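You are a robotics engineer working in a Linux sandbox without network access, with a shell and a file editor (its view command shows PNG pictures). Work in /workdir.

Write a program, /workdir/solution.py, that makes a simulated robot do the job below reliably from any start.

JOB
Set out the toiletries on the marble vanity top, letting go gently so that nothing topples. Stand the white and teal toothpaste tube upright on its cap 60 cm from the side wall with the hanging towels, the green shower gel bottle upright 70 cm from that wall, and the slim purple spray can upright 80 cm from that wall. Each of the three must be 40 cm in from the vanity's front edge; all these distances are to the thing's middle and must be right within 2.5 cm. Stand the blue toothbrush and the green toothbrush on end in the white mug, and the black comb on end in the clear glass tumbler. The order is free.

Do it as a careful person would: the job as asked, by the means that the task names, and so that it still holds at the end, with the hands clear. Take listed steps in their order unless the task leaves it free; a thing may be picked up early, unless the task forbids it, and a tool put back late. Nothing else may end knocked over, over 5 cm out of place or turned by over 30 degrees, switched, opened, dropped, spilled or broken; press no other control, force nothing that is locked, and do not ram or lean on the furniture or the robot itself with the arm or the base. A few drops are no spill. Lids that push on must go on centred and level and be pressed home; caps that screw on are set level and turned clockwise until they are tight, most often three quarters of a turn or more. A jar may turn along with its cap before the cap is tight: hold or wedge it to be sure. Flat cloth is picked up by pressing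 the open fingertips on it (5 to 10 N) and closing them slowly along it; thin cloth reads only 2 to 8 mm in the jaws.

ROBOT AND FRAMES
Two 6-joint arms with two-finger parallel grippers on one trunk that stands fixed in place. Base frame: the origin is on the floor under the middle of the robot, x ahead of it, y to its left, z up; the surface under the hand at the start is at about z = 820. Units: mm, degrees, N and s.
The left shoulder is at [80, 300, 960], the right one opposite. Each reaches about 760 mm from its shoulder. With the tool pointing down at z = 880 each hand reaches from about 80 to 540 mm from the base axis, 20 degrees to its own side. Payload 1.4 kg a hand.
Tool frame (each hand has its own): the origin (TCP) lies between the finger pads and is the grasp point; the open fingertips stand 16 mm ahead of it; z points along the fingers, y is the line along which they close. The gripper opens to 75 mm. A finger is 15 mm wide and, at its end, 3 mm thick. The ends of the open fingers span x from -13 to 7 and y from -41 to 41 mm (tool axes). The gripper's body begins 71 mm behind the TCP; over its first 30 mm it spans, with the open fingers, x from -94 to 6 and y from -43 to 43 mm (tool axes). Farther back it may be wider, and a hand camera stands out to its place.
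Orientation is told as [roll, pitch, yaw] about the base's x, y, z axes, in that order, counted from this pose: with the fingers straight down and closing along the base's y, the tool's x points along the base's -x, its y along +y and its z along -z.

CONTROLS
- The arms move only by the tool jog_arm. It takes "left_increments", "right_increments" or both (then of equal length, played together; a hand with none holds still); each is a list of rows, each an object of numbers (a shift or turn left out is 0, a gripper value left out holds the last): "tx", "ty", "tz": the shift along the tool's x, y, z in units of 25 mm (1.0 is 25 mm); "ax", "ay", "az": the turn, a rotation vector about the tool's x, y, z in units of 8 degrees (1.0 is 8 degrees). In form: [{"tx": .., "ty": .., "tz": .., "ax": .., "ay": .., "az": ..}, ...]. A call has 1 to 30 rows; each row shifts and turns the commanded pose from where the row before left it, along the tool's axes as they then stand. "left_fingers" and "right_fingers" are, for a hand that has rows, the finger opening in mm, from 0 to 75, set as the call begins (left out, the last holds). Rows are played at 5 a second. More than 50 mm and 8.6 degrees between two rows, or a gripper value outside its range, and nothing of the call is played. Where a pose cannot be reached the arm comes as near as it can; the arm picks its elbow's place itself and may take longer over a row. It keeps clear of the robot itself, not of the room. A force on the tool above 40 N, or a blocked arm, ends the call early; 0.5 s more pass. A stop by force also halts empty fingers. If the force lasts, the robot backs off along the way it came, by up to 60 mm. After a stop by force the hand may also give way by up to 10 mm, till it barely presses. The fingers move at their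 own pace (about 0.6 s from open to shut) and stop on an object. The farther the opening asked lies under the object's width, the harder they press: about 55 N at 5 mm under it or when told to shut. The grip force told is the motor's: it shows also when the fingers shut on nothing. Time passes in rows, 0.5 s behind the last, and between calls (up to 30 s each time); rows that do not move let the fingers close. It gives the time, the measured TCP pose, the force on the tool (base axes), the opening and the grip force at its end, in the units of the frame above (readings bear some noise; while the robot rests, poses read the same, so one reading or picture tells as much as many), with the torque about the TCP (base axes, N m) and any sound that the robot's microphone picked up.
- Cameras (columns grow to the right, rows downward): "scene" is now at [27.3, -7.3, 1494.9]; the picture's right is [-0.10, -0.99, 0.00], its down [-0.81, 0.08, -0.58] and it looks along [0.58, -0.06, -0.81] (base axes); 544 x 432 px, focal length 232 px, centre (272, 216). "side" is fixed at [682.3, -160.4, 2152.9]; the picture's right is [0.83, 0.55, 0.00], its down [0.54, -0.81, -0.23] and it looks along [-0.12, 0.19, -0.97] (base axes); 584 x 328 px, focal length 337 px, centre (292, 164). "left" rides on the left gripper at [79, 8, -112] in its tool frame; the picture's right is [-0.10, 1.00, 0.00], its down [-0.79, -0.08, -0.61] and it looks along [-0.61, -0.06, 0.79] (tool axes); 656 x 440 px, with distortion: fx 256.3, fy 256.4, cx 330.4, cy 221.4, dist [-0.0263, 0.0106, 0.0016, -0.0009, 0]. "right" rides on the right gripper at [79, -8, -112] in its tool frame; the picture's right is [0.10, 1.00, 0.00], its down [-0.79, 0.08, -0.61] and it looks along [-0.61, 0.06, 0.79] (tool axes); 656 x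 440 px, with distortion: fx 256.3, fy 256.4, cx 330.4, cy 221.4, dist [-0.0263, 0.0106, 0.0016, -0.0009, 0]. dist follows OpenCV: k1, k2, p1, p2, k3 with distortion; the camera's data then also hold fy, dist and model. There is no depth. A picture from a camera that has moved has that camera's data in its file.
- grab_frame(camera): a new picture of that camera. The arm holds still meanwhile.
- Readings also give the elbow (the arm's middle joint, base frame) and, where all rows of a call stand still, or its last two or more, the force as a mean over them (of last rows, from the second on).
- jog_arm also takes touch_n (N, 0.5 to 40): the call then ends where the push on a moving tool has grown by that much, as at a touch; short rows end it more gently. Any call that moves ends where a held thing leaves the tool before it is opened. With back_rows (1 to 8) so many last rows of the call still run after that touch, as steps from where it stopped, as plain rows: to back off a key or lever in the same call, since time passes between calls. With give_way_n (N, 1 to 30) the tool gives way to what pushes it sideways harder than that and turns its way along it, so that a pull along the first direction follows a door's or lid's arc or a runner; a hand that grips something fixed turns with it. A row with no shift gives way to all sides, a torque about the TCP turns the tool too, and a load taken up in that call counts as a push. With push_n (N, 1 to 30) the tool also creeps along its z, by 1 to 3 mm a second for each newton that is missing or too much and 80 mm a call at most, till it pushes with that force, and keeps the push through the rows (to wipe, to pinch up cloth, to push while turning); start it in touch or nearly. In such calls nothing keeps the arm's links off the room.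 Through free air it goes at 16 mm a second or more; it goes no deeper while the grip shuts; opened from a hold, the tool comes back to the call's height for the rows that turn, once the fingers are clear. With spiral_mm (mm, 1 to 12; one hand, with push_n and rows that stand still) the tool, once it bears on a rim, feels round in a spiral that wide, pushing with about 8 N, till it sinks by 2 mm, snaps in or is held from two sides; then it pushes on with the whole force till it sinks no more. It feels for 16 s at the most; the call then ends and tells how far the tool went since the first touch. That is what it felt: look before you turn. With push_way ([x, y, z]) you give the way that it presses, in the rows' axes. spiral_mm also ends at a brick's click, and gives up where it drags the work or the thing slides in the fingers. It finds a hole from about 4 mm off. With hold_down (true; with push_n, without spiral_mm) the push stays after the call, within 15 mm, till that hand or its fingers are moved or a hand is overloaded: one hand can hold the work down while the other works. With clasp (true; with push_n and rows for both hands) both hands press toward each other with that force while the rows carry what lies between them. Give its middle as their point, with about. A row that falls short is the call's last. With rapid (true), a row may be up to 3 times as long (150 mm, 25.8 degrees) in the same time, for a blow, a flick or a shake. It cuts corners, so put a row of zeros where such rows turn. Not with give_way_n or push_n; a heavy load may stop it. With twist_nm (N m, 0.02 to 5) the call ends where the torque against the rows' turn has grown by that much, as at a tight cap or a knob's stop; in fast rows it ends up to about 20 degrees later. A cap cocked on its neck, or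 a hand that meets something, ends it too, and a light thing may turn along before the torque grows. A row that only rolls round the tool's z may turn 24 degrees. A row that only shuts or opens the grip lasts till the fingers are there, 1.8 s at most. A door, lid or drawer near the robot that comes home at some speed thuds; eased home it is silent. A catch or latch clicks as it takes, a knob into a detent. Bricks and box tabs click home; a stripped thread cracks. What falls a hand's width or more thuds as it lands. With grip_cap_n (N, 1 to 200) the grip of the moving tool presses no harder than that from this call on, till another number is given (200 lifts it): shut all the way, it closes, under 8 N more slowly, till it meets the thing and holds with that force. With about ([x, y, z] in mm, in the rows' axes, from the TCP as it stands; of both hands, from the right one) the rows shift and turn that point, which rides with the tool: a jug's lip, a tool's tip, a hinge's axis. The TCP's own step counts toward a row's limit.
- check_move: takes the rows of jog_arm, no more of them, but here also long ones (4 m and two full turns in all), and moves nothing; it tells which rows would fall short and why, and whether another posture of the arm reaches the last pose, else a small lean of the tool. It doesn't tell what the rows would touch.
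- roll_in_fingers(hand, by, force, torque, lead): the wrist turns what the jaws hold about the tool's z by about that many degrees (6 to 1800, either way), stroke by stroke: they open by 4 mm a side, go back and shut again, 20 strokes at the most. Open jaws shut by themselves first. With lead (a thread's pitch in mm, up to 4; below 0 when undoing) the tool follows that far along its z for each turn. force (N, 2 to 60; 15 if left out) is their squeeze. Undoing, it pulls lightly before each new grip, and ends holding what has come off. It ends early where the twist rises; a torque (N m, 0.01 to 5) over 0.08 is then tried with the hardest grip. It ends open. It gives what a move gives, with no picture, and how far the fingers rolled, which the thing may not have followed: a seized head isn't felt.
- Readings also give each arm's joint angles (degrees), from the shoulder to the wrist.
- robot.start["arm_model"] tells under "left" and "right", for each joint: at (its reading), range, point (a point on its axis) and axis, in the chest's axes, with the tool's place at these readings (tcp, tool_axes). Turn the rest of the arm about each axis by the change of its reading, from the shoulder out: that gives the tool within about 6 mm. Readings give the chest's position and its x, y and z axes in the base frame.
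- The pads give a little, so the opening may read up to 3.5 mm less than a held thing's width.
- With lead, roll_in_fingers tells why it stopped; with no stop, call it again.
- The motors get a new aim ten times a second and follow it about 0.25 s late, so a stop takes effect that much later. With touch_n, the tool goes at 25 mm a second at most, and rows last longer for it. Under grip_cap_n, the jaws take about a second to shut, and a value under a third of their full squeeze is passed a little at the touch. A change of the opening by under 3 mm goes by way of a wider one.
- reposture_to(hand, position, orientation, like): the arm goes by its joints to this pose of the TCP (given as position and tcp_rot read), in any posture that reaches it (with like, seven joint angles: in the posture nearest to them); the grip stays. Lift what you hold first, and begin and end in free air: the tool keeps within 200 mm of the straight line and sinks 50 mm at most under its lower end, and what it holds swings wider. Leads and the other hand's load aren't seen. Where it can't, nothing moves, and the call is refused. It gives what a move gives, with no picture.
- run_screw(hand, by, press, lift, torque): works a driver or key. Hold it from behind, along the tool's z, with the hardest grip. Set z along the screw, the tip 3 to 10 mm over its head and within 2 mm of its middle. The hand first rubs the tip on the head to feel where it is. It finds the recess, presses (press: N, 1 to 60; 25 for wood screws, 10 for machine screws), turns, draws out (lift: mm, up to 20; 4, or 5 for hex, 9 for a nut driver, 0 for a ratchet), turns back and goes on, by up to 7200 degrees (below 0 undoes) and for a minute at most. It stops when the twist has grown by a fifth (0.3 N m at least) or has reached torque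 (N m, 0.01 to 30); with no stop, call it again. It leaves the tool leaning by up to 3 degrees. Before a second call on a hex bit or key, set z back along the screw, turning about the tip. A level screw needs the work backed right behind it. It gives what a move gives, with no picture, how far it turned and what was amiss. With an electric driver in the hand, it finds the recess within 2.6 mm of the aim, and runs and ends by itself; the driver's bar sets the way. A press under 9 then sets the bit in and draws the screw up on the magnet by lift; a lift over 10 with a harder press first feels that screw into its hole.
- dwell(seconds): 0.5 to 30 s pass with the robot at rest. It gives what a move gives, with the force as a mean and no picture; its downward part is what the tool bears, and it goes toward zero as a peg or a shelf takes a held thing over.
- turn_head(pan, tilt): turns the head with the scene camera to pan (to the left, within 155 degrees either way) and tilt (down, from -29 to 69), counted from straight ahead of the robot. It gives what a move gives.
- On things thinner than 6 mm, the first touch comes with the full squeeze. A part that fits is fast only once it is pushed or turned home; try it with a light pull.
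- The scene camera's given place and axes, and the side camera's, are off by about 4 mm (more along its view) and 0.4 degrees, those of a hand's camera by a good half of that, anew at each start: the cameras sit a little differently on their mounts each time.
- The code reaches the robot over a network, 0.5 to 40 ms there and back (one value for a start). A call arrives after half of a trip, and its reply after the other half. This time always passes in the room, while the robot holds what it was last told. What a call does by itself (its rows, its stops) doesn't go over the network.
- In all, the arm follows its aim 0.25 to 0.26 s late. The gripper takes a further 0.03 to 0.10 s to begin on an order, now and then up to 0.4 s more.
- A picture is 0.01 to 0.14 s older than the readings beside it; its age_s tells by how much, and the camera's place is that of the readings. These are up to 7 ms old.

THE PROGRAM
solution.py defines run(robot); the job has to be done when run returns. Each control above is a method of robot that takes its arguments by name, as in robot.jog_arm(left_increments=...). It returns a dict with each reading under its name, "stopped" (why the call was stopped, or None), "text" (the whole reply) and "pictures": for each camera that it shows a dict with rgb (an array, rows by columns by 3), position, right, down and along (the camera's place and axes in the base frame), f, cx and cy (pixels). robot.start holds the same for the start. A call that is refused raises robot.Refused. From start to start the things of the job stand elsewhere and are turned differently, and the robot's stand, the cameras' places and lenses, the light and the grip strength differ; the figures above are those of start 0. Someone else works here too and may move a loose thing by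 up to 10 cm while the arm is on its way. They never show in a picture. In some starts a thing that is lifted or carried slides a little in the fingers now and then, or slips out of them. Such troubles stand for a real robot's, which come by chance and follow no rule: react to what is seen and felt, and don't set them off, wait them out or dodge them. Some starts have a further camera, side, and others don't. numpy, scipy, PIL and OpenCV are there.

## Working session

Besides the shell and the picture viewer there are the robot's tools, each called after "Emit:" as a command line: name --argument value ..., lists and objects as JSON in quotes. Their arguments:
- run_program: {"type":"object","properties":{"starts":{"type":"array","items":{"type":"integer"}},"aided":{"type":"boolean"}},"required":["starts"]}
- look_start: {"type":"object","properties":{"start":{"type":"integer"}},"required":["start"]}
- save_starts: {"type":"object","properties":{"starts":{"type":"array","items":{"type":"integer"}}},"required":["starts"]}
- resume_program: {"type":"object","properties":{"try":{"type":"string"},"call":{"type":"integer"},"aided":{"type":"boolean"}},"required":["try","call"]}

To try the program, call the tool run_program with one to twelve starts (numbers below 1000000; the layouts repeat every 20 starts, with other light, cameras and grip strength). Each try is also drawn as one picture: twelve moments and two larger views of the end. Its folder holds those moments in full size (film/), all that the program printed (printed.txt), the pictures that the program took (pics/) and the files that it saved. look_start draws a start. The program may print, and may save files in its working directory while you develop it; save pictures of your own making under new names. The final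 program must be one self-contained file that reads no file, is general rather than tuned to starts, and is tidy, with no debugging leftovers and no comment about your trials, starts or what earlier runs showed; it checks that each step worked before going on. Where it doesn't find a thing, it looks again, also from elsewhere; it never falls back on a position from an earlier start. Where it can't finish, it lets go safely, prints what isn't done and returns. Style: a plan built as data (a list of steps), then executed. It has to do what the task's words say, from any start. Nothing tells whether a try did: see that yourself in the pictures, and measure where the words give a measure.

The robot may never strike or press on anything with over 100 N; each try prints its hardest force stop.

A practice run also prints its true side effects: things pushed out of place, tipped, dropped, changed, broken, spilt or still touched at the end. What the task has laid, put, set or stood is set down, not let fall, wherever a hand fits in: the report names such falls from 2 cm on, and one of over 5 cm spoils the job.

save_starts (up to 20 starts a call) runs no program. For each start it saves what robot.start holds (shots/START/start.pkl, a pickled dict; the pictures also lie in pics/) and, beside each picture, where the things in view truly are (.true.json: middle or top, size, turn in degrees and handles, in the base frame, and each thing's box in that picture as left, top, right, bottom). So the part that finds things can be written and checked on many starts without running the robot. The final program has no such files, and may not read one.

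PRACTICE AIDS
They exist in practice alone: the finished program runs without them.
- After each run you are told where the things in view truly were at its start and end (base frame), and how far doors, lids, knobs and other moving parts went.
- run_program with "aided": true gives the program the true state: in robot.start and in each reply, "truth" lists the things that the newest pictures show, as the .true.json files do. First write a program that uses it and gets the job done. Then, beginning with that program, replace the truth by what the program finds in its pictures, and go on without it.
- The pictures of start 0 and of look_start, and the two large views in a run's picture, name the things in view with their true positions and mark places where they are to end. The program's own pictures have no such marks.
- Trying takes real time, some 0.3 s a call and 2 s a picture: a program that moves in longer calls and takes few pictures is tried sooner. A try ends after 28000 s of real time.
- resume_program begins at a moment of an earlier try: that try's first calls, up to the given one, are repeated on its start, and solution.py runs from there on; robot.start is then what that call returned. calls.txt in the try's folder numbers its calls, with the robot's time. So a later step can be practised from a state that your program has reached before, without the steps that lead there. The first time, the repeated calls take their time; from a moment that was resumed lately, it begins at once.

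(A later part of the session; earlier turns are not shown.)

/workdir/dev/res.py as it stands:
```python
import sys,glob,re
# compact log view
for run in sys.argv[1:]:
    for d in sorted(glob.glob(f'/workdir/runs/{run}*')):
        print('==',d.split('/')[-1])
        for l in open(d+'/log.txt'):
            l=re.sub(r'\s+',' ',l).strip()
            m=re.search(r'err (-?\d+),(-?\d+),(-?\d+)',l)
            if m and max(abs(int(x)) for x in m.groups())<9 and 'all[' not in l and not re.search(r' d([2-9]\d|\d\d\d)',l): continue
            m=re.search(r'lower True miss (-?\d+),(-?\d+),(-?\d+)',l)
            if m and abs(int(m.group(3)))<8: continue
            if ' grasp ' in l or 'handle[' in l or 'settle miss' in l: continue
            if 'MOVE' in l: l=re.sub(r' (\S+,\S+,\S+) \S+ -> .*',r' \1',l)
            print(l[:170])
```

Emit:
run_program --starts '[62,63,80,87]' --aided true

```text
start 62: the program ran to its end; ended at 557 s after 463 calls; force stops 0; side effects: none; picture: runs/017_start62/film.png
truly, at the start (base frame, mm): shower gel bottle middle [664.0, 374.0, 908.0], turned 0.0 degrees; vanity top top [880.0, 480.0, 820.0], turned -90.0 degrees; hair spray can middle [642.0, 201.0, 897.0], turned -147.0 degrees; toothpaste tube middle [482.0, 431.0, 902.0], turned 28.0 degrees; toothbrush middle [533.0, 162.0, 828.0], turned -59.0 degrees; mug middle [613.0, 8.0, 867.0], turned 4.0 degrees; toothbrush middle [450.0, 159.0, 828.0], turned -90.0 degrees; comb middle [443.0, -77.0, 822.0], turned 74.0 degrees; tumbler middle [577.0, -228.0, 866.0], turned -43.0 degrees; right vanity drawer middle [516.0, -278.0, 732.0], slid to 0.0 (shut 0.0, open 300.0); left vanity drawer middle [518.0, 710.0, 733.0], slid to 0.0 (shut 0.0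, open 220.0); full flush button middle [-44.0, 837.0, 705.0], slid to -0.0 (shut 0.0, open 6.0); door lever middle [125.0, -619.0, 972.0], turned to -0.0 degrees (shut 0.0, open 35.0); half flush button middle [-66.0, 837.0, 705.0], slid to -0.0 (shut 0.0, open 6.0); nail brush middle [700.0, 589.0, 837.0], turned -90.0 degrees
truly, at the end (base frame, mm): shower gel bottle middle [796.0, 256.0, 908.0], turned -14.0 degrees; vanity top top [880.0, 480.0, 820.0], turned -90.0 degrees; hair spray can middle [795.0, 155.0, 897.0], turned -129.0 degrees; toothpaste tube middle [798.0, 353.0, 902.0], turned 4.0 degrees; toothbrush middle [610.0, -11.0, 909.0], turned -19.0 degrees; mug middle [613.0, 8.0, 867.0], turned 4.0 degrees; toothbrush middle [615.0, 5.0, 908.0], turned -22.0 degrees; comb middle [601.0, -228.0, 906.0], turned 0.0 degrees; tumbler middle [577.0, -228.0, 866.0], turned -42.0 degrees; door lever middle [125.0, -619.0, 972.0], turned to -0.0 degrees (shut 0.0, open 35.0); right vanity drawer middle [516.0, -278.0, 732.0], slid to 0.0 (shut 0.0, open 300.0); middle vanity drawer middle [517.0, 260.0, 733.0], slid to 0.0 (shut 0.0, open 300.0)
truly, parts that move: right vanity drawer slides from 0 (shut) to 300 (open) mm: 0 at the start, 0 to 0 on the way, 0 at the end; left vanity drawer slides from 0 (shut) to 220 (open) mm: 0 at the start, 0 to 0 on the way, 0 at the end; full flush button slides from 0 (shut) to 6 (open) mm: -0 at the start, -0 to -0 on the way, -0 at the end; door lever turns from 0 (shut) to 35 (open) degrees: -0 at the start, -0 to -0 on the way, -0 at the end; half flush button slides from 0 (shut) to 6 (open) mm: -0 at the start, -0 to -0 on the way, -0 at the end; shower gel bottle flip lid turns from 0 (shut) to 150 (open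) degrees: -0 at the start, -0 to -0 on the way, -0 at the end; light switch turns from -5 (shut) to 5 (open) degrees: 5 at the start, 5 to 5 on the way, 5 at the end; fan switch turns from -5 (shut) to 5 (open) degrees: -5 at the start, -5 to -5 on the way, -5 at the end
All six things are in their places.

start 63: the program ran to its end; ended at 767 s after 640 calls; force stops 0; side effects: none; picture: runs/017_start63/film.png
truly, at the start (base frame, mm): shower gel bottle middle [689.0, 267.0, 908.0], turned 0.0 degrees; vanity top top [830.0, 530.0, 820.0], turned -90.0 degrees; hair spray can middle [545.0, 73.0, 897.0], turned 14.0 degrees; toothpaste tube middle [585.0, 198.0, 902.0], turned -159.0 degrees; toothbrush middle [470.0, 55.0, 828.0], turned -90.0 degrees; mug middle [523.0, -188.0, 867.0], turned -137.0 degrees; toothbrush middle [400.0, 55.0, 828.0], turned -90.0 degrees; comb middle [373.0, -144.0, 822.0], turned -81.0 degrees; tumbler middle [526.0, -333.0, 866.0], turned 64.0 degrees; middle vanity drawer middle [467.0, 310.0, 733.0], slid to 0.0 (shut 0.0, open 300.0); right vanity drawer middle [466.0, -228.0, 732.0], slid to 0.0 (shut 0.0, open 300.0); lid middle [545.0, 73.0, 964.0], turned 14.0 degrees; shower gel bottle flip lid middle [689.0, 267.0, 1000.0], turned to -0.0 degrees (shut 0.0, open 150.0); nail brush middle [650.0, 485.0, 837.0], turned -90.0 degrees; door lever middle [75.0, -569.0, 972.0], turned to -0.0 degrees (shut 0.0, open 35.0)
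truly, at the end (base frame, mm): shower gel bottle middle [757.0, 315.0, 908.0], turned 8.0 degrees; vanity top top [830.0, 530.0, 820.0], turned -90.0 degrees; hair spray can middle [755.0, 215.0, 897.0], turned 37.0 degrees; toothpaste tube middle [752.0, 417.0, 902.0], turned -173.0 degrees; toothbrush middle [556.0, -182.0, 909.0], turned -36.0 degrees; mug middle [523.0, -188.0, 867.0], turned -137.0 degrees; toothbrush middle [532.0, -204.0, 917.0], turned -110.0 degrees; comb middle [551.0, -335.0, 906.0], turned 175.0 degrees; tumbler middle [527.0, -333.0, 866.0], turned 64.0 degrees; door lever middle [75.0, -569.0, 972.0], turned to -0.0 degrees (shut 0.0, open 35.0); middle vanity drawer middle [467.0, 310.0, 733.0], slid to 0.0 (shut 0.0, open 300.0); right vanity drawer middle [466.0, -228.0, 732.0], slid to 0.0 (shut 0.0, open 300.0)
truly, parts that move: middle vanity drawer slides from 0 (shut) to 300 (open) mm: 0 at the start, 0 to 0 on the way, 0 at the end; right vanity drawer slides from 0 (shut) to 300 (open) mm: 0 at the start, 0 to 0 on the way, 0 at the end; shower gel bottle flip lid turns from 0 (shut) to 150 (open) degrees: -0 at the start, -0 to -0 on the way, -0 at the end; door lever turns from 0 (shut) to 35 (open) degrees: -0 at the start, -0 to -0 on the way, -0 at the end; light switch turns from -5 (shut) to 5 (open) degrees: 5 at the start, 5 to 5 on the way, 5 at the end; fan switch turns from -5 (shut) to 5 (open) degrees: -5 at the start, -5 to -5 on the way, -5 at the end; left vanity drawer slides from 0 (shut) to 220 (open) mm: 0 at the start, 0 to 0 on the way, 0 at the end; tap lever turns from 0 (shut) to 24 (open) degrees: -0 at the start, -0 to -0 on the way, -0 at the end
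Trouble with the shower gel: the left arm halted: stopped in row 1 (left hand): the arm was blocked; the commanded pose is now the measured one.
Trouble with the shower gel: the left arm halted: stopped in row 1 (left hand): the arm was blocked; the commanded pose is now the measured one.
All six things are in their places.

start 80: the program ran to its end; ended at 682 s after 583 calls; force stops 0; side effects: none; picture: runs/017_start80/film.png
truly, at the start (base frame, mm): shower gel bottle middle [736.0, 210.0, 908.0], turned 0.0 degrees; vanity top top [880.0, 480.0, 820.0], turned -90.0 degrees; hair spray can middle [620.0, 66.0, 897.0], turned 64.0 degrees; toothpaste tube middle [597.0, 241.0, 902.0], turned 164.0 degrees; toothbrush middle [520.0, 23.0, 828.0], turned -90.0 degrees; mug middle [616.0, -53.0, 867.0], turned 30.0 degrees; toothbrush middle [450.0, 23.0, 828.0], turned -90.0 degrees; comb middle [445.0, -203.0, 822.0], turned 66.0 degrees; tumbler middle [577.0, -358.0, 866.0], turned -27.0 degrees; right vanity drawer middle [516.0, -278.0, 732.0], slid to 0.0 (shut 0.0, open 300.0); middle vanity drawer middle [517.0, 260.0, 733.0], slid to 0.0 (shut 0.0, open 300.0); lid middle [620.0, 66.0, 964.0], turned 64.0 degrees; nail brush middle [700.0, 453.0, 837.0], turned -90.0 degrees; shower gel bottle flip lid middle [736.0, 210.0, 1000.0], turned to -0.0 degrees (shut 0.0, open 150.0); door lever middle [125.0, -619.0, 972.0], turned to -0.0 degrees (shut 0.0, open 35.0)
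truly, at the end (base frame, mm): shower gel bottle middle [811.0, 264.0, 908.0], turned -6.0 degrees; vanity top top [880.0, 480.0, 820.0], turned -90.0 degrees; hair spray can middle [798.0, 165.0, 897.0], turned 76.0 degrees; toothpaste tube middle [801.0, 364.0, 902.0], turned -175.0 degrees; toothbrush middle [616.0, -42.0, 921.0], turned 8.0 degrees; mug middle [617.0, -53.0, 867.0], turned 31.0 degrees; toothbrush middle [625.0, -46.0, 919.0], turned 39.0 degrees; comb middle [601.0, -363.0, 906.0], turned -12.0 degrees; tumbler middle [577.0, -358.0, 866.0], turned -27.0 degrees; door lever middle [125.0, -619.0, 972.0], turned to -0.0 degrees (shut 0.0, open 35.0); light switch middle [389.0, -590.0, 1392.0], turned to 5.0 degrees (shut -5.0, open 5.0); right vanity drawer middle [516.0, -278.0, 732.0], slid to 0.0 (shut 0.0, open 300.0); middle vanity drawer middle [517.0, 260.0, 733.0], slid to 0.0 (shut 0.0, open 300.0); fan switch middle [427.0, -590.0, 1392.0], turned to -5.0 degrees (shut -5.0, open 5.0)
truly, parts that move: right vanity drawer slides from 0 (shut) to 300 (open) mm: 0 at the start, 0 to 0 on the way, 0 at the end; middle vanity drawer slides from 0 (shut) to 300 (open) mm: 0 at the start, 0 to 0 on the way, 0 at the end; shower gel bottle flip lid turns from 0 (shut) to 150 (open) degrees: -0 at the start, -0 to -0 on the way, -0 at the end; door lever turns from 0 (shut) to 35 (open) degrees: -0 at the start, -0 to -0 on the way, -0 at the end; light switch turns from -5 (shut) to 5 (open) degrees: 5 at the start, 5 to 5 on the way, 5 at the end; fan switch turns from -5 (shut) to 5 (open) degrees: -5 at the start, -5 to -5 on the way, -5 at the end; latch bolt slides from 0 (shut) to 14 (open) mm: -0 at the start, -0 to -0 on the way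, -0 at the end; left vanity drawer slides from 0 (shut) to 220 (open) mm: 0 at the start, 0 to 0 on the way, 0 at the end
Trouble with the green toothbrush: the green toothbrush is no longer as it was seen.
Not done: shower gel.

start 87: the program ran to its end; ended at 2230 s after 1897 calls; force stops 0; side effects: none; picture: runs/017_start87/film.png
truly, at the start (base frame, mm): shower gel bottle middle [679.0, 407.0, 908.0], turned 0.0 degrees; vanity top top [780.0, 480.0, 820.0], turned -90.0 degrees; hair spray can middle [547.0, 245.0, 897.0], turned -7.0 degrees; toothpaste tube middle [364.0, 418.0, 902.0], turned 104.0 degrees; toothbrush middle [420.0, 196.0, 828.0], turned -90.0 degrees; mug middle [536.0, 100.0, 867.0], turned -8.0 degrees; toothbrush middle [350.0, 196.0, 828.0], turned -90.0 degrees; comb middle [329.0, -96.0, 822.0], turned 77.0 degrees; tumbler middle [516.0, -38.0, 866.0], turned -41.0 degrees; right vanity drawer middle [416.0, -278.0, 732.0], slid to 0.0 (shut 0.0, open 300.0); left vanity drawer middle [418.0, 710.0, 733.0], slid to 0.0 (shut 0.0, open 220.0); nail brush middle [600.0, 626.0, 837.0], turned -90.0 degrees; middle vanity drawer middle [417.0, 260.0, 733.0], slid to 0.0 (shut 0.0, open 300.0)
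truly, at the end (base frame, mm): shower gel bottle middle [717.0, 250.0, 908.0], turned -18.0 degrees; vanity top top [780.0, 480.0, 820.0], turned -90.0 degrees; hair spray can middle [712.0, 148.0, 897.0], turned -12.0 degrees; toothpaste tube middle [705.0, 350.0, 902.0], turned 91.0 degrees; toothbrush middle [535.0, 124.0, 908.0], turned 16.0 degrees; mug middle [536.0, 100.0, 867.0], turned -8.0 degrees; toothbrush middle [537.0, 108.0, 908.0], turned 16.0 degrees; comb middle [493.0, -45.0, 906.0], turned -164.0 degrees; tumbler middle [516.0, -38.0, 866.0], turned -41.0 degrees; right vanity drawer middle [416.0, -278.0, 732.0], slid to 0.0 (shut 0.0, open 300.0); middle vanity drawer middle [417.0, 260.0, 733.0], slid to 0.0 (shut 0.0, open 300.0)
truly, parts that move: right vanity drawer slides from 0 (shut) to 300 (open) mm: 0 at the start, 0 to 0 on the way, 0 at the end; left vanity drawer slides from 0 (shut) to 220 (open) mm: 0 at the start, 0 to 0 on the way, 0 at the end; middle vanity drawer slides from 0 (shut) to 300 (open) mm: 0 at the start, 0 to 0 on the way, 0 at the end; light switch turns from -5 (shut) to 5 (open) degrees: 5 at the start, 5 to 5 on the way, 5 at the end; fan switch turns from -5 (shut) to 5 (open) degrees: -5 at the start, -5 to -5 on the way, -5 at the end; shower gel bottle flip lid turns from 0 (shut) to 150 (open) degrees: -0 at the start, -0 to -0 on the way, -0 at the end; tap lever turns from 0 (shut) to 24 (open) degrees: -0 at the start, -0 to -0 on the way, -0 at the end; tap temperature collar turns from -45 (shut) to 45 (open) degrees: -0 at the start, -0 to -0 on the way, -0 at the end
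Trouble with the comb: the comb or its goal does not keep still.
Trouble with the green toothbrush: the left arm halted: stopped in row 8 (left hand): the held thing left the tool; the commanded pose is now the measured one.
Not done: shower gel.
```

```bash
cd /workdir/dev; python res.py 017_start62 017_start63 017_start80; grep -h "last\[" ../runs/017*/log.txt | awk '{$1="";$2="";print}' | cut -c1-80 | paste - - | head -40
```

```text
== 017_start62
59 #47 room 1,2,-6
59 #47 all[0] sho 2,-1,0 y0 | spr 3,-1,0 | too 3,-1,0 y1 | mug 3,-1,0 y-4 | tum 4,1,0 | nai 6,8,0 y1 | com 0,-1,0 a0 | gre 1,0,-3 h1,0,1 | blu 2,-2,-3 h2,-1,1
59 #47 MOVE spray can left 18/10 641,203,933
149 #101 MOVE shower gel left 17/21 669,373,932
212 #154 MOVE toothpaste tube left 17/27 481,428,933
278 #210 MOVE comb right 16/28 450,-54,836
349 #276 lower True miss 2,1,-8 0,-1,0 lag 4,0,17 F 0,0,4
362 #286 cup[20] comb v2 err -47,-7,13 a33 q67 s1.4
362 #286 MOVE green toothbrush left 21/16 451,142,836
455 #367 MOVE blue toothbrush left 15/7 542,148,836
540 #449 cup[35] green v3 err 10,-5,-5 h8,-1,-3 q74 s0.5
540 #449 cup[36] blue v3 err 13,-3,6 h18,-6,3 q52 s0.7
557 #463 PRINT All six things are in their places.
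557 #463 END real 1043 s {'turn_head': '29,43,0,0', 'dwell': '74,117,0,0', 'grab_frame': '74,117,0,74', 'jog_arm': '286,614,867,0'}
== 017_start63
59 #47 room 3,14,-5
59 #47 all[0] sho 4,0,0 y-9 | spr 4,1,0 | too 8,0,0 y1 | mug 4,1,0 y137 | tum -2,5,0 | nai 8,5,0 y4 | com 3,0,0 a0 | gre 4,2,-3 h3,2,1 | blu 4,1,-3 h4,1,1
59 #47 MOVE toothpaste tube left 18/30 596,199,931
150 #100 near[5] tooth v2 err 9,2,0 y6 q56 s1.4 d5
150 #100 MOVE shower gel left 24/38 696,267,932
188 #131 !! jog_arm {'stopped': 'stopped in row 1 (left hand): the arm was blocked; the commanded pose is now the measured one'}
188 #131 PRINT Trouble with the shower gel: the left arm halted: stopped in row 1 (left hand): the arm was blocked; the commanded pose is now the measured one.
228 #171 MOVE shower gel left 24/38 708,267,932
269 #198 !! jog_arm {'stopped': 'stopped in row 1 (left hand): the arm was blocked; the commanded pose is now the measured one'}
269 #198 PRINT Trouble with the shower gel: the left arm halted: stopped in row 1 (left hand): the arm was blocked; the commanded pose is now the measured one.
272 #200 !! jog_arm {'stopped': 'stopped in row 5 (left hand): the arm was blocked; the commanded pose is now the measured one'}
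313 #240 MOVE shower gel left 24/38 573,247,932
386 #297 MOVE spray can left 24/38 555,72,931
456 #358 MOVE comb right 19/32 374,-119,836
548 #438 cup[28] comb v2 err -51,-2,13 a30 q61 s1.3
548 #438 MOVE green toothbrush left 21/15 406,38,836
580 #464 lower True miss 1,-1,-9 0,0,0 lag 17,-4,21 F 3,-4,9
651 #533 MOVE blue toothbrush left 21/23 475,37,836
679 #559 lower True miss 1,0,-9 0,0,0 lag 15,-3,23 F 3,-2,6
767 #640 cup[47] blue v5 err 12,-8,11 h26,-15,8 q62 s2.3
767 #640 PRINT All six things are in their places.
767 #640 END real 1403 s {'turn_head': '41,58,0,0', 'dwell': '102,155,0,0', 'grab_frame': '102,159,0,102', 'jog_arm': '395,836,1166,0'}
== 017_start80
59 #47 room 1,12,-13
59 #47 all[0] sho 6,1,0 y3 | spr 3,-1,0 | too 7,3,0 y0 | mug 4,0,0 y-30 | tum 2,-1,0 | nai 8,6,0 y9 | com 1,-2,0 a1 | gre 2,0,-3 h1,0,1 | blu 3,-1,-3 h3,-1,1
59 #47 MOVE toothpaste tube left 19/31 599,245,933
138 #91 lower True miss 1,0,12 0,-1,0 lag 0,0,12 F -2,-1,1
151 #101 MOVE shower gel left 19/32 737,211,933
215 #157 MOVE spray can left 19/21 618,67,933
280 #214 MOVE comb right 17/30 455,-182,836
363 #289 MOVE green toothbrush left 19/14 451,6,836
378 #299 near[21] green v3 err -2,-3,-3 h-3,-3,1 q61 s1.5 d57
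378 #299 PRINT Trouble with the green toothbrush: the green toothbrush is no longer as it was seen.
396 #314 MOVE green toothbrush left 18/14 428,-38,836
497 #408 MOVE blue toothbrush left 16/27 523,53,835
566 #476 MOVE blue toothbrush left 18/17 475,7,836
682 #583 cup[44] green v5 err 9,-2,-3 h5,0,-2 q47 s1.2
682 #583 PRINT Not done: shower gel.
682 #583 END real 1267 s {'turn_head': '36,52,0,0', 'dwell': '95,145,0,0', 'grab_frame': '95,151,0,95', 'jog_arm': '357,738,1023,0'}
  last[4] spray v1 err 2,-4,0 q80 s0.7 lat-0	  last[8] showe v1 err -1,3,0 y2 q66 s0.8 lat0
  last[12] tooth v1 err 4,5,0 y0 q53 s0.8 lat-1	  last[15] comb v1 err -4,-4,0 a0 q95 s0.8 lat0
  last[22] green v1 err -1,-3,-3 h-1,-3,1 q99 s0.9 lat0	  last[29] blue v1 err -1,-2,-3 h-1,-2,1 q100 s0.8 lat-3
  last[4] tooth v1 err 3,1,0 y-2 q76 s0.8 lat-1	  last[8] showe v1 err 0,-1,0 y-8 q75 s0.8 lat0
  last[12] showe v1 err -1,-1,0 y-9 q74 s0.8 lat1	  last[16] showe v1 err 0,0,0 y-9 q71 s0.8 lat1
  last[20] spray v1 err 1,-2,0 q73 s0.8 lat0	  last[23] comb v1 err -3,-3,0 a0 q71 s0.8 lat2
  last[30] green v1 err -4,0,-3 h-5,0,1 q103 s0.8 lat-1	  last[37] blue v1 err -3,-2,-3 h-3,-2,1 q103 s0.9 lat-3
  last[4] tooth v1 err 2,-4,0 y-4 q51 s0.8 lat-2	  last[8] showe v1 err 7,2,0 y3 q67 s0.8 lat1
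  last[12] spray v1 err -2,-5,0 q77 s0.8 lat-2	  last[15] comb v1 err -5,-2,0 a0 q88 s0.8 lat0
  last[24] green v1 err -7,-4,-3 h-7,-4,1 q99 s0.9 lat-0	  last[31] blue v1 err -5,-1,-3 h-5,-1,1 q100 s1.0 lat-2
  last[35] blue v1 err -6,-5,-3 h-6,-5,1 q109 s0.8 lat-1	  last[4] spray v1 err 4,-4,0 q72 s0.8 lat-1
  last[8] showe v1 err 5,-2,0 y-4 q69 s0.9 lat-1	  last[12] tooth v1 err -4,0,0 y1 q75 s0.9 lat0
  last[15] comb v1 err -9,-2,0 a0 q58 s0.8 lat0	  last[39] showe v1 err 5,3,0 y1 q62 s0.8 lat1
  last[42] comb v1 err -7,-1,0 a0 q72 s0.8 lat0	  last[46] comb v1 err -3,-3,0 a0 q72 s0.8 lat1
  last[69] green v1 err -2,-2,-3 h-2,-2,1 q96 s0.9 lat-0	  last[75] showe v1 err 6,5,0 y6 q65 s0.8 lat2
  last[78] green v1 err -2,-2,-3 h-3,-3,1 q91 s0.9 lat-1	  last[85] blue v1 err -2,-2,-3 h-2,-2,1 q98 s0.9 lat1
  last[98] showe v1 err 7,0,0 y9 q67 s0.9 lat1	  last[105] showe v1 err 6,1,0 y8 q69 s0.8 lat1
  last[112] showe v1 err 5,4,0 y7 q64 s0.8 lat1	  last[119] showe v1 err 11,-2,0 y0 q70 s0.8 lat3
  last[126] showe v1 err 7,-1,0 y3 q65 s0.9 lat2	  last[133] showe v1 err 6,3,0 y2 q60 s0.8 lat2
  last[140] showe v1 err 6,-1,0 y2 q67 s0.8 lat2	  last[147] showe v1 err 5,-2,0 y-2 q68 s0.8 lat2
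  last[154] showe v1 err 6,-1,0 y1 q66 s0.8 lat1	  last[161] showe v1 err 13,4,0 y4 q68 s0.8 lat1
  last[168] showe v1 err 6,-1,0 y1 q67 s0.8 lat2	  last[175] showe v1 err 7,-1,0 y6 q66 s0.8 lat1
  last[182] showe v1 err 12,3,0 y3 q67 s0.8 lat3	  last[189] showe v1 err 5,1,0 y0 q66 s0.8 lat3
```

```bash
cd /workdir/dev; python res.py 017_start87 | cut -c1-150 | head -150
```

```text
== 017_start87
58 #47 room 0,-1,-13
58 #47 all[0] sho -1,-1,0 y2 | spr 0,-2,0 | too 2,2,0 y-3 | mug 0,-2,0 y8 | tum -3,0,0 | nai 6,2,0 y5 | com 0,0,0 a0 | gre 0,-1,-3 h0,-1,1 | blu 1,-1,
58 #47 MOVE spray can left 24/38 550,243,931
148 #103 MOVE shower gel left 24/38 681,406,931
158 #110 near[6] showe v2 err -11,0,0 y-1 q57 s1.6 d10
165 #116 near[7] showe v2 err -12,-2,0 y-3 q62 s1.2 d1
210 #159 near[9] showe v2 err -11,-2,0 y-2 q60 s1.5 d1
210 #159 MOVE toothpaste tube left 12/22 369,420,918
257 #198 lower True miss 4,0,9 0,-2,1 lag 8,1,14 F 5,1,3
269 #208 MOVE comb right 7/16 336,-65,835
282 #216 near[14] comb v2 err -9,-1,0 a0 q57 s1.0 d8
287 #220 last[15] comb v1 err -9,-2,0 a0 q58 s0.8 lat0
319 #249 grip[18] comb v2 err 1,3,-27 a27 was -7,2,-2 a28
319 #249 near[19] tumbl v2 err -62,120,0 q11 s0.7 d131
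337 #261 grip[22] comb v2 err 1,3,-14 a20 was 1,3,-11 a21
337 #261 near[23] tumbl v2 err -72,124,0 q11 s0.9 d139
356 #276 grip[26] comb v2 err 0,3,-11 a23 was 0,3,-9 a24
356 #276 near[27] tumbl v2 err -65,119,0 q11 s0.7 d132
365 #282 grip[28] comb v2 err -2,4,-12 a9 was -3,4,-9 a6
374 #289 grip[30] comb v2 err 5,3,-24 a20 was 2,3,-13 a21
374 #289 near[31] tumbl v2 NONE None
381 #296 grip[32] comb v2 err 4,5,-23 a21 was 5,5,-23 a22
381 #296 near[33] tumbl v2 err -58,122,0 q14 s0.8 d131
381 #296 PRINT Trouble with the comb: the comb or its goal does not keep still.
444 #355 MOVE shower gel left 16/28 721,248,932
457 #362 near[37] showe v2 err -12,-3,0 y-2 q68 s1.4 d12
464 #368 near[38] showe v2 err -13,0,0 y1 q78 s1.0 d3
508 #412 near[40] showe v2 err -10,1,0 y5 q61 s1.5 d3
508 #412 MOVE comb right 10/19 406,-78,835
572 #474 MOVE comb right 15/26 410,-169,835
615 #512 near[50] tumbl v2 err -63,119,0 q12 s0.7 d130
635 #525 near[54] tumbl v2 err -60,120,0 q12 s0.7 d131
655 #540 near[58] tumbl v2 err -58,119,0 q12 s0.6 d128
674 #553 near[62] tumbl v2 err -60,124,0 q12 s0.7 d134
728 #606 MOVE green toothbrush left 21/15 350,178,836
766 #635 !! jog_arm {'stopped': 'stopped in row 8 (left hand): the held thing left the tool; the commanded pose is now the measured one'}
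766 #635 PRINT Trouble with the green toothbrush: the left arm halted: stopped in row 8 (left hand): the held thing left the tool; the commanded pose 
781 #650 doubtful {'green toothbrush': -0.13}
823 #680 doubtful {'green toothbrush': -0.12}
823 #680 room 0,-1,-13
823 #680 all[72] gre -1,-1,-3 h-2,-1,1
823 #680 MOVE shower gel left 15/26 723,247,932
848 #687 near[73] showe v2 err -11,-1,0 y4 q69 s1.3 d13
854 #693 near[74] showe v2 err -12,2,0 y5 q90 s0.9 d3
898 #736 near[76] showe v2 err -12,2,0 y2 q60 s1.5 d4
898 #736 MOVE green toothbrush left 21/15 361,154,836
964 #800 lower True miss 2,-1,-8 0,-1,0 lag 2,0,11 F 1,0,3
976 #810 MOVE blue toothbrush left 15/12 416,177,836
1069 #900 MOVE shower gel left 10/20 725,245,919
1086 #907 near[96] showe v2 err -11,-1,0 y4 q64 s1.4 d13
1093 #913 near[97] showe v2 err -13,0,0 y8 q83 s0.9 d2
1139 #960 near[99] showe v2 err -10,1,0 y8 q76 s1.2 d5
1154 #974 MOVE shower gel left 14/26 717,250,933
1171 #981 near[103] showe v2 err -10,-3,0 y7 q66 s1.4 d13
1178 #987 near[104] showe v2 err -12,0,0 y7 q86 s1.0 d3
1223 #1031 near[106] showe v2 err -9,1,0 y3 q63 s1.4 d5
1238 #1045 MOVE shower gel left 13/24 724,245,932
1255 #1052 near[110] showe v2 err -11,-2,0 y2 q69 s1.3 d12
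1262 #1058 near[111] showe v2 err -11,2,0 y3 q89 s0.9 d3
1304 #1100 near[113] showe v2 err -11,2,0 y0 q61 s1.5 d5
1320 #1114 MOVE shower gel left 11/22 721,245,932
1336 #1121 near[117] showe v2 err -12,-2,0 y-3 q61 s1.6 d14
1343 #1127 near[118] showe v2 err -12,-1,0 y-4 q70 s1.1 d0
1350 #1132 last[119] showe v1 err 11,-2,0 y0 q70 s0.8 lat3
1386 #1170 near[120] showe v2 err -12,1,0 y-2 q61 s1.5 d2
1401 #1184 MOVE shower gel left 11/21 723,248,919
1418 #1191 near[124] showe v2 err -12,-1,0 y1 q65 s1.4 d13
1424 #1197 near[125] showe v2 err -12,-1,0 y1 q82 s0.9 d0
1469 #1242 near[127] showe v2 err -10,1,0 y1 q74 s1.2 d3
1484 #1256 MOVE shower gel left 16/29 720,251,932
1501 #1263 near[131] showe v2 err -11,-3,0 y-1 q69 s1.3 d12
1507 #1269 near[132] showe v2 err -12,0,0 y0 q86 s0.9 d2
1551 #1312 near[134] showe v2 err -11,0,0 y0 q61 s1.4 d1
1566 #1326 MOVE shower gel left 15/27 720,245,932
1583 #1333 near[138] showe v2 err -11,-2,0 y0 q62 s1.5 d12
1590 #1339 near[139] showe v2 err -13,-1,0 y-1 q83 s1.0 d1
1634 #1383 near[141] showe v2 err -11,0,0 y-3 q62 s1.4 d2
1649 #1397 MOVE shower gel left 10/21 723,245,932
1666 #1404 near[145] showe v2 err -11,-2,0 y-3 q61 s1.6 d13
1672 #1410 near[146] showe v2 err -12,-2,0 y-3 q70 s1.1 d1
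1720 #1458 near[148] showe v2 err -12,0,0 y-2 q61 s1.4 d3
1735 #1472 MOVE shower gel left 13/24 725,247,932
1752 #1479 near[152] showe v2 err -11,-3,0 y-3 q60 s1.5 d14
1758 #1485 near[153] showe v2 err -12,-2,0 y1 q81 s1.0 d1
1802 #1528 near[155] showe v2 err -11,0,0 y1 q63 s1.4 d3
1817 #1542 MOVE shower gel left 17/29 722,249,932
1833 #1549 near[159] showe v2 err -11,-2,0 y0 q69 s1.3 d12
1840 #1555 near[160] showe v2 err -13,1,0 y2 q90 s0.9 d3
1847 #1560 last[161] showe v1 err 13,4,0 y4 q68 s0.8 lat1
1884 #1599 near[162] showe v2 err -11,1,0 y1 q60 s1.4 d2
1900 #1613 MOVE shower gel left 15/26 723,245,932
1916 #1620 near[166] showe v2 err -12,-2,0 y-1 q61 s1.5 d12
1923 #1626 near[167] showe v2 err -12,-2,0 y-1 q74 s1.1 d0
1967 #1670 near[169] showe v2 err -11,0,0 y0 q63 s1.4 d3
1982 #1684 MOVE shower gel left 12/23 716,248,933
1999 #1691 near[173] showe v2 err -11,-2,0 y4 q64 s1.5 d12
2006 #1697 near[174] showe v2 err -13,-1,0 y5 q80 s1.0 d2
2049 #1740 near[176] showe v2 err -9,0,0 y3 q62 s1.4 d6
2064 #1754 MOVE shower gel left 15/27 725,245,932
2080 #1761 near[180] showe v2 err -11,-2,0 y0 q67 s1.4 d13
2087 #1767 near[181] showe v2 err -13,0,0 y3 q90 s0.9 d3
2095 #1772 last[182] showe v1 err 12,3,0 y3 q67 s0.8 lat3
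2131 #1810 near[183] showe v2 err -11,1,0 y3 q61 s1.4 d3
2146 #1824 MOVE shower gel left 14/26 723,247,932
2162 #1831 near[187] showe v2 err -12,-2,0 y-1 q62 s1.5 d14
2169 #1837 near[188] showe v2 err -13,-1,0 y0 q75 s1.1 d1
2215 #1883 near[190] showe v2 err -11,1,0 y-1 q65 s1.4 d2
2230 #1897 PRINT Not done: shower gel.
2230 #1897 END real 4096 s {'turn_head': '150,221,0,0', 'dwell': '325,505,0,0', 'grab_frame': '325,482,0,325', 'jog_arm': '1097,2440,3336,0'}
```

```bash
cd /workdir/runs; grep -m1 -H " room " */log.txt | cut -c1-60 | paste - - ; sed -n '/^#12[3-9] /p;/^#13[0-9] /p;/^#19[0-9] /p;/^#20[0-9] /p' 017_start63/jogs.txt | cut -c1-170; cat ../src/d_calib.py
```

```text
006_start20/log.txt:  35.1 room error [ 3.9 12.  -3.9] [(arr	006_start23/log.txt:  34.7 room error [-8.3  3.6 -6.4] [(arr
007_start21/log.txt:  58.2 room error [-2.5  5.2 -1. ] [(arr	007_start25/log.txt:  58.5 room error [ 0.8  9.6 -3.1] [(arr
007_start26/log.txt:  59.4 room error [-2.4 -0.4 -6.4] [(arr	007_start27/log.txt:  59.0 room error [-0.5  3.6 -6.6] [(arr
007_start28/log.txt:  57.8 room error [-0.   2.  -5.5] [(arr	007_start31/log.txt:  57.4 room error [ 1.  -2.3 -5.4] [(arr
007_start33/log.txt:  59.0 room error [  0.5   2.7 -10.2] [(	007_start34/log.txt:  59.1 room error [-1.1  1.7 -5.2] [(arr
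008_start20/log.txt:  59 #47 room -1,4,-5	008_start41/log.txt:  59 #47 room 0,7,-11
009_start49/log.txt:  58 #47 room -2,-1,-5	009_start55/log.txt:  58 #47 room 0,2,-2
010_start42/log.txt:  60 #47 room -2,1,2	010_start50/log.txt:  60 #47 room 1,6,-8
010_start56/log.txt:  60 #47 room 1,7,-8	010_start57/log.txt:  59 #47 room 1,1,-10
013_start62/log.txt:  59 #47 room 1,1,-6	013_start63/log.txt:  59 #47 room 3,10,-8
013_start65/log.txt:  61 #47 room 2,12,-9	013_start66/log.txt:  59 #47 room -2,1,-9
013_start76/log.txt:  60 #47 room -1,3,-8	013_start78/log.txt:  59 #47 room 0,8,-4
014_start62/log.txt:  59 #47 room 1,2,-4	014_start63/log.txt:  59 #47 room 3,7,-7
014_start66/log.txt:  59 #47 room -2,2,-4	014_start76/log.txt:  60 #47 room -1,4,-6
017_start62/log.txt:  59 #47 room 1,2,-6	017_start63/log.txt:  59 #47 room 3,14,-5
017_start80/log.txt:  59 #47 room 1,12,-13	017_start87/log.txt:  58 #47 room 0,-1,-13
#123 l rows 1 read 679,269,969 rot 68,-84,-75 q 2,37,0,103,-48,85,-6 F 1,0,0 gap 41.4 lag 1,2,-2 aimq -2,36,103,-47,-5,6
#124 l rows 1 read 677,268,970 rot 58,-84,-65 q 2,36,0,103,-46,85,-6 F 0,0,-4 gap 41.4 lag -1,2,-12 aimq -2,35,103,-45,-5,6
#125 l rows 1 read 676,268,971 rot 48,-83,-55 q 2,35,0,103,-43,85,-6 F 2,-1,-4 gap 41.4 lag -2,1,-22 aimq -2,34,102,-44,-5,6
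#126 l rows 1 read 676,269,971 rot 46,-83,-53 q 2,35,0,103,-42,85,-6 F -1,0,-6 gap 41.4 lag -3,1,-33 aimq -2,33,102,-44,-5,6
#127 l rows 1 read 675,269,972 rot 43,-82,-50 q 2,35,0,102,-41,85,-6 F 1,1,-4 gap 41.4 lag -5,1,-43 aimq -2,32,101,-44,-5,6
#128 l rows 1 read 676,269,980 rot 46,-83,-54 q 2,34,0,102,-41,85,-6 F 0,1,-6 gap 41.4 lag -5,1,-46 aimq -2,32,101,-44,-5,6
#129 l rows 1 read 677,268,990 rot 53,-83,-60 q 2,33,0,101,-41,85,-6 F -3,1,-4 gap 41.4 lag -5,1,-48 aimq -2,31,100,-44,-5,6
#130 l rows 1 read 678,269,1001 rot 60,-84,-67 q 2,32,0,101,-40,85,-6 F 1,-1,-5 gap 41.4 lag -4,1,-48 aimq -2,31,99,-44,-5,6
#131 l rows 1 read 674,270,993 rot 40,-82,-48 q 2,32,0,101,-37,85,-6 F -1,0,0 gap 41.4 PATH 685,266,958 ['698,267,972 -7/8']
#132 l rows 1 read 680,272,996 rot 54,-83,-61 q 2,33,0,100,-40,86,-6 F -2,0,-1 gap 41.4 lag -5,1,-12 aimq -2,33,99,-40,-4,5
#133 l rows 4 read 686,271,1010 rot 72,-84,-78 q 2,33,0,99,-40,86,-6 F -7,2,-2 gap 41.4 lag -4,1,-11 aimq -2,34,98,-41,-4,5
#134 l rows 1 read 687,271,1005 rot 74,-84,-81 q 2,34,0,99,-41,86,-6 F -2,2,-1 gap 41.4 lag -2,1,-8 aimq -2,34,98,-43,-4,5
#135 l rows 1 read 688,271,1003 rot 80,-84,-86 q 2,35,0,99,-43,86,-6 F 1,0,1 gap 41.4 lag 0,1,-3 aimq -2,35,99,-44,-4,5
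#136 l rows 1 read 687,272,996 rot 76,-84,-82 q 2,35,0,100,-43,86,-6 F 0,1,-1 gap 41.4 lag 1,2,-4 aimq -2,35,100,-45,-3,5
#137 l rows 1 read 686,272,989 rot 74,-84,-80 q 2,36,0,100,-44,86,-6 F 0,0,-1 gap 41.4 lag 1,2,-3 aimq -2,36,101,-46,-4,5
#138 l rows 1 read 686,272,985 rot 73,-84,-79 q 2,36,0,101,-45,86,-6 F 0,0,0 gap 41.4 lag 0,3,-3 aimq -2,36,101,-46,-4,5
#139 l rows 1 read 686,271,981 rot 71,-84,-77 q 2,37,0,101,-45,86,-6 F -2,0,-1 gap 41.4 lag 1,3,-3 aimq -2,36,101,-47,-4,5
#190 l rows 7 read 690,273,967 rot 68,-84,-73 q 2,39,0,100,-47,88,-5 F -5,1,0 gap 73.6 lag -2,0,-5 aimq -2,39,99,-46,-1,5
#191 l rows 1 read 691,269,967 rot 68,-84,-73 q 3,39,0,100,-47,88,-5 F -1,1,0 gap 73.6 lag -2,-1,-5 aimq -3,39,99,-46,-1,5
#192 l rows 7 read 691,269,967 rot 68,-85,-72 q 3,39,0,100,-47,89,-5 F -3,0,2 gap 41.2 lag -2,-1,-5 aimq -3,39,99,-46,-1,5
#193 l rows 1 read 692,269,968 rot 64,-84,-68 q 3,39,0,99,-46,89,-5 F 2,1,-2 gap 41.2 lag -1,-2,-15 aimq -3,38,99,-44,-1,5
#194 l rows 1 read 691,269,970 rot 55,-84,-59 q 3,38,0,99,-44,89,-5 F 4,0,-3 gap 41.2 lag -1,-1,-24 aimq -3,36,98,-43,-1,5
#195 l rows 1 read 690,269,970 rot 48,-83,-52 q 3,38,0,99,-42,89,-5 F 0,0,-5 gap 41.2 lag -2,-2,-35 aimq -3,35,98,-42,-1,5
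#196 l rows 1 read 688,269,971 rot 44,-83,-48 q 3,37,0,98,-41,89,-5 F 1,0,-5 gap 41.2 lag -4,-2,-45 aimq -3,35,97,-42,-1,5
#197 l rows 1 read 689,269,971 rot 41,-82,-46 q 3,37,0,98,-40,89,-5 F -1,1,-6 gap 41.2 lag -5,-2,-56 aimq -3,34,97,-42,-1,5
#198 l rows 1 read 687,270,969 rot 35,-82,-39 q 3,37,0,98,-38,89,-5 F -1,0,0 gap 41.2 PATH 697,266,933 ['709,267,971 -2/8']
#199 l rows 4 read 690,272,978 rot 40,-82,-41 q 4,37,0,97,-37,93,-5 F -3,0,-4 gap 41.2 lag -5,0,-29 aimq -4,35,96,-39,3,4
#200 l rows 5 read 691,272,975 rot 31,-81,-32 q 4,37,0,96,-35,93,-4 F -1,0,0 gap 41.2 PATH 702,268,940 ['557,250,971 -5/8']
#201 l rows 9 read 545,254,979 rot 48,-83,-52 q 7,11,0,137,-54,93,-5 F 7,0,-5 gap 41.2 lag 0,3,-23 aimq -7,8,136,-52,3,4
#202 l rows 4 read 542,250,1002 rot 67,-85,-71 q 7,8,0,137,-53,93,-5 F 2,0,-6 gap 41.2 lag -2,2,-23 aimq -8,6,135,-51,3,4
#203 l rows 1 read 543,250,1005 rot 76,-85,-80 q 7,8,0,137,-54,93,-5 F 1,1,0 gap 41.2 lag -2,2,-14 aimq -7,7,136,-52,3,4
#204 l rows 1 read 545,250,998 rot 73,-85,-78 q 7,10,0,137,-56,92,-4 F -1,-1,0 gap 41.2 lag -1,2,-13 aimq -7,8,136,-53,3,4
#205 l rows 1 read 544,250,993 rot 68,-85,-73 q 7,10,0,137,-56,93,-4 F -1,0,-2 gap 41.2 lag -1,1,-11 aimq -7,9,137,-54,3,4
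#206 l rows 1 read 545,250,985 rot 64,-85,-69 q 7,12,0,138,-57,93,-4 F 0,-1,0 gap 41.2 lag -1,1,-12 aimq -7,10,137,-56,3,4
#207 l rows 1 read 545,251,982 rot 63,-85,-67 q 7,12,0,138,-58,93,-4 F 0,0,-1 gap 41.2 lag 0,1,-11 aimq -7,11,137,-57,3,4
#208 l rows 1 read 545,250,978 rot 63,-85,-68 q 7,13,0,138,-59,93,-4 F -1,0,0 gap 41.2 lag 0,1,-11 aimq -7,11,138,-58,3,4
#209 l rows 1 read 545,250,974 rot 63,-85,-68 q 7,14,0,139,-60,93,-4 F 1,0,0 gap 41.2 lag 0,0,-11 aimq -7,12,138,-59,3,4
# ---------------------------------------------------------------- measuring the robot and the room

JOINT_SPREAD = np.array([0.6, 0.35, 0.45, 1.5, 2.0, 3.0])    # likely errors of the joints' readings
MOUNT_SPREAD = 0.25                                           # likely error of a camera's mount


def square_up(views, poses_with, spread):
    """The errors that best align the views' straight edges with the room's three axes.

    poses_with gives the views' camera poses for a vector of errors; spread is each error's likely size.
    """
    edges = [view.straight_edges() for view in views]
    owner = np.concatenate([np.full(len(length), i) for i, (_, length) in enumerate(edges)])
    normals, length = (np.concatenate(part) for part in zip(*edges))

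    def misfit(errors, slack):
        skew = np.einsum("nij,nj->ni", poses_with(errors)[owner, :3, :3], normals)
        skew = skew[np.arange(len(skew)), np.abs(skew).argmin(1)] / np.hypot(slack, 0.3 / length)
        return np.concatenate([np.sign(skew) * np.sqrt(np.log1p(skew**2) * np.minimum(length, 200) / 100), errors / spread])

    errors = np.zeros(len(spread))
    for slack in (0.04, 0.015, 0.005, 0.002):
        errors = least_squares(misfit, errors, args=(slack,), x_scale=spread, xtol=1e-4).x
    return errors


def calibrate_arm(arm, views):
    tools = np.array([view.read_pose for view in views]) @ inverse(arm.mount)

    def poses_with(errors):
        arm.set_errors(errors[:6], SAG + errors[6])
        arm.mount_error = twist(errors[7:])
        return arm.true_from_read(tools) @ arm.mount @ arm.mount_error

    errors = square_up(views, poses_with, np.r_[JOINT_SPREAD, 0.02, [MOUNT_SPREAD] * 3])
    for view, pose in zip(views, poses_with(errors)):
        view.pose = pose


def calibrate_head(views):
    """The turn of the head camera on its mount."""
    read = np.array([view.read_pose for view in views])
    error = twist(square_up(views, lambda errors: read @ twist(errors), np.full(3, 2 * MOUNT_SPREAD)))
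    for view in views:
        view.pose = view.read_pose @ error
    return error


def find_edge(views, axis, inward, between, along):
    """Where the bright top ends, across the given base axis; None where no view shows it.

    inward is the sign of the way from the edge onto the top. The edge is sought between two values,
    over the stretch along it.
    """
    across = np.arange(*between, 1.0)
    stations = np.linspace(*along, 40)
    points = np.full((len(across), len(stations), 3), TOP)
    points[..., axis], points[..., 1 - axis] = across[:, None], stations
    found = []
    for view in views:
        pixels, depth = view.project(points)
        way = view.project(points + inward * np.eye(3)[axis])[0] - pixels
        edge = view.project(points + np.eye(3)[1 - axis])[0] - pixels
        normal = edge[..., ::-1] * (1, -1) / (np.linalg.norm(edge, axis=-1, keepdims=True) + 1e-9)
        scale = (normal * way).sum(-1)
        normal *= np.sign(scale)[..., None]
        grey = cv2.GaussianBlur(view.rgb.mean(2, dtype=np.float32), (0, 0), 0.7)
        inner, outer, top = (view.sample(grey, pixels + reach * normal) for reach in (1.2, -1.2, 4))
        seen = (view.sample(view.free, pixels) > 0.99) & (depth > 50)
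        step = np.where(seen & (top > 0.7 * np.percentile(grey, 95)), np.clip((inner - outer) / (top + 1), -0.4, 0.4), 0)
        strength = step.sum(1) / np.maximum(seen.sum(1), 15)
        best = strength.argmax()
        if strength[best] > 0.06:
            peak = (strength > 0.8 * strength[best]) & (np.abs(across - across[best]) < 20)
            place = across[peak].mean()
            slope = abs(place - view.pose[axis, 3]) / (view.pose[2, 3] - TOP)
            error = np.hypot(4 * np.hypot(1, slope), 1.0 / np.abs(scale[best, seen[best]]).mean())
            found.append((place, error**-2))
    if not found:
        return None
    places, weights = np.transpose(found)
    agree = np.abs(places[:, None] - places) < 25
    chosen = agree[(agree @ np.sqrt(weights)).argmax()]
    return np.average(places[chosen], weights=weights[chosen])
```

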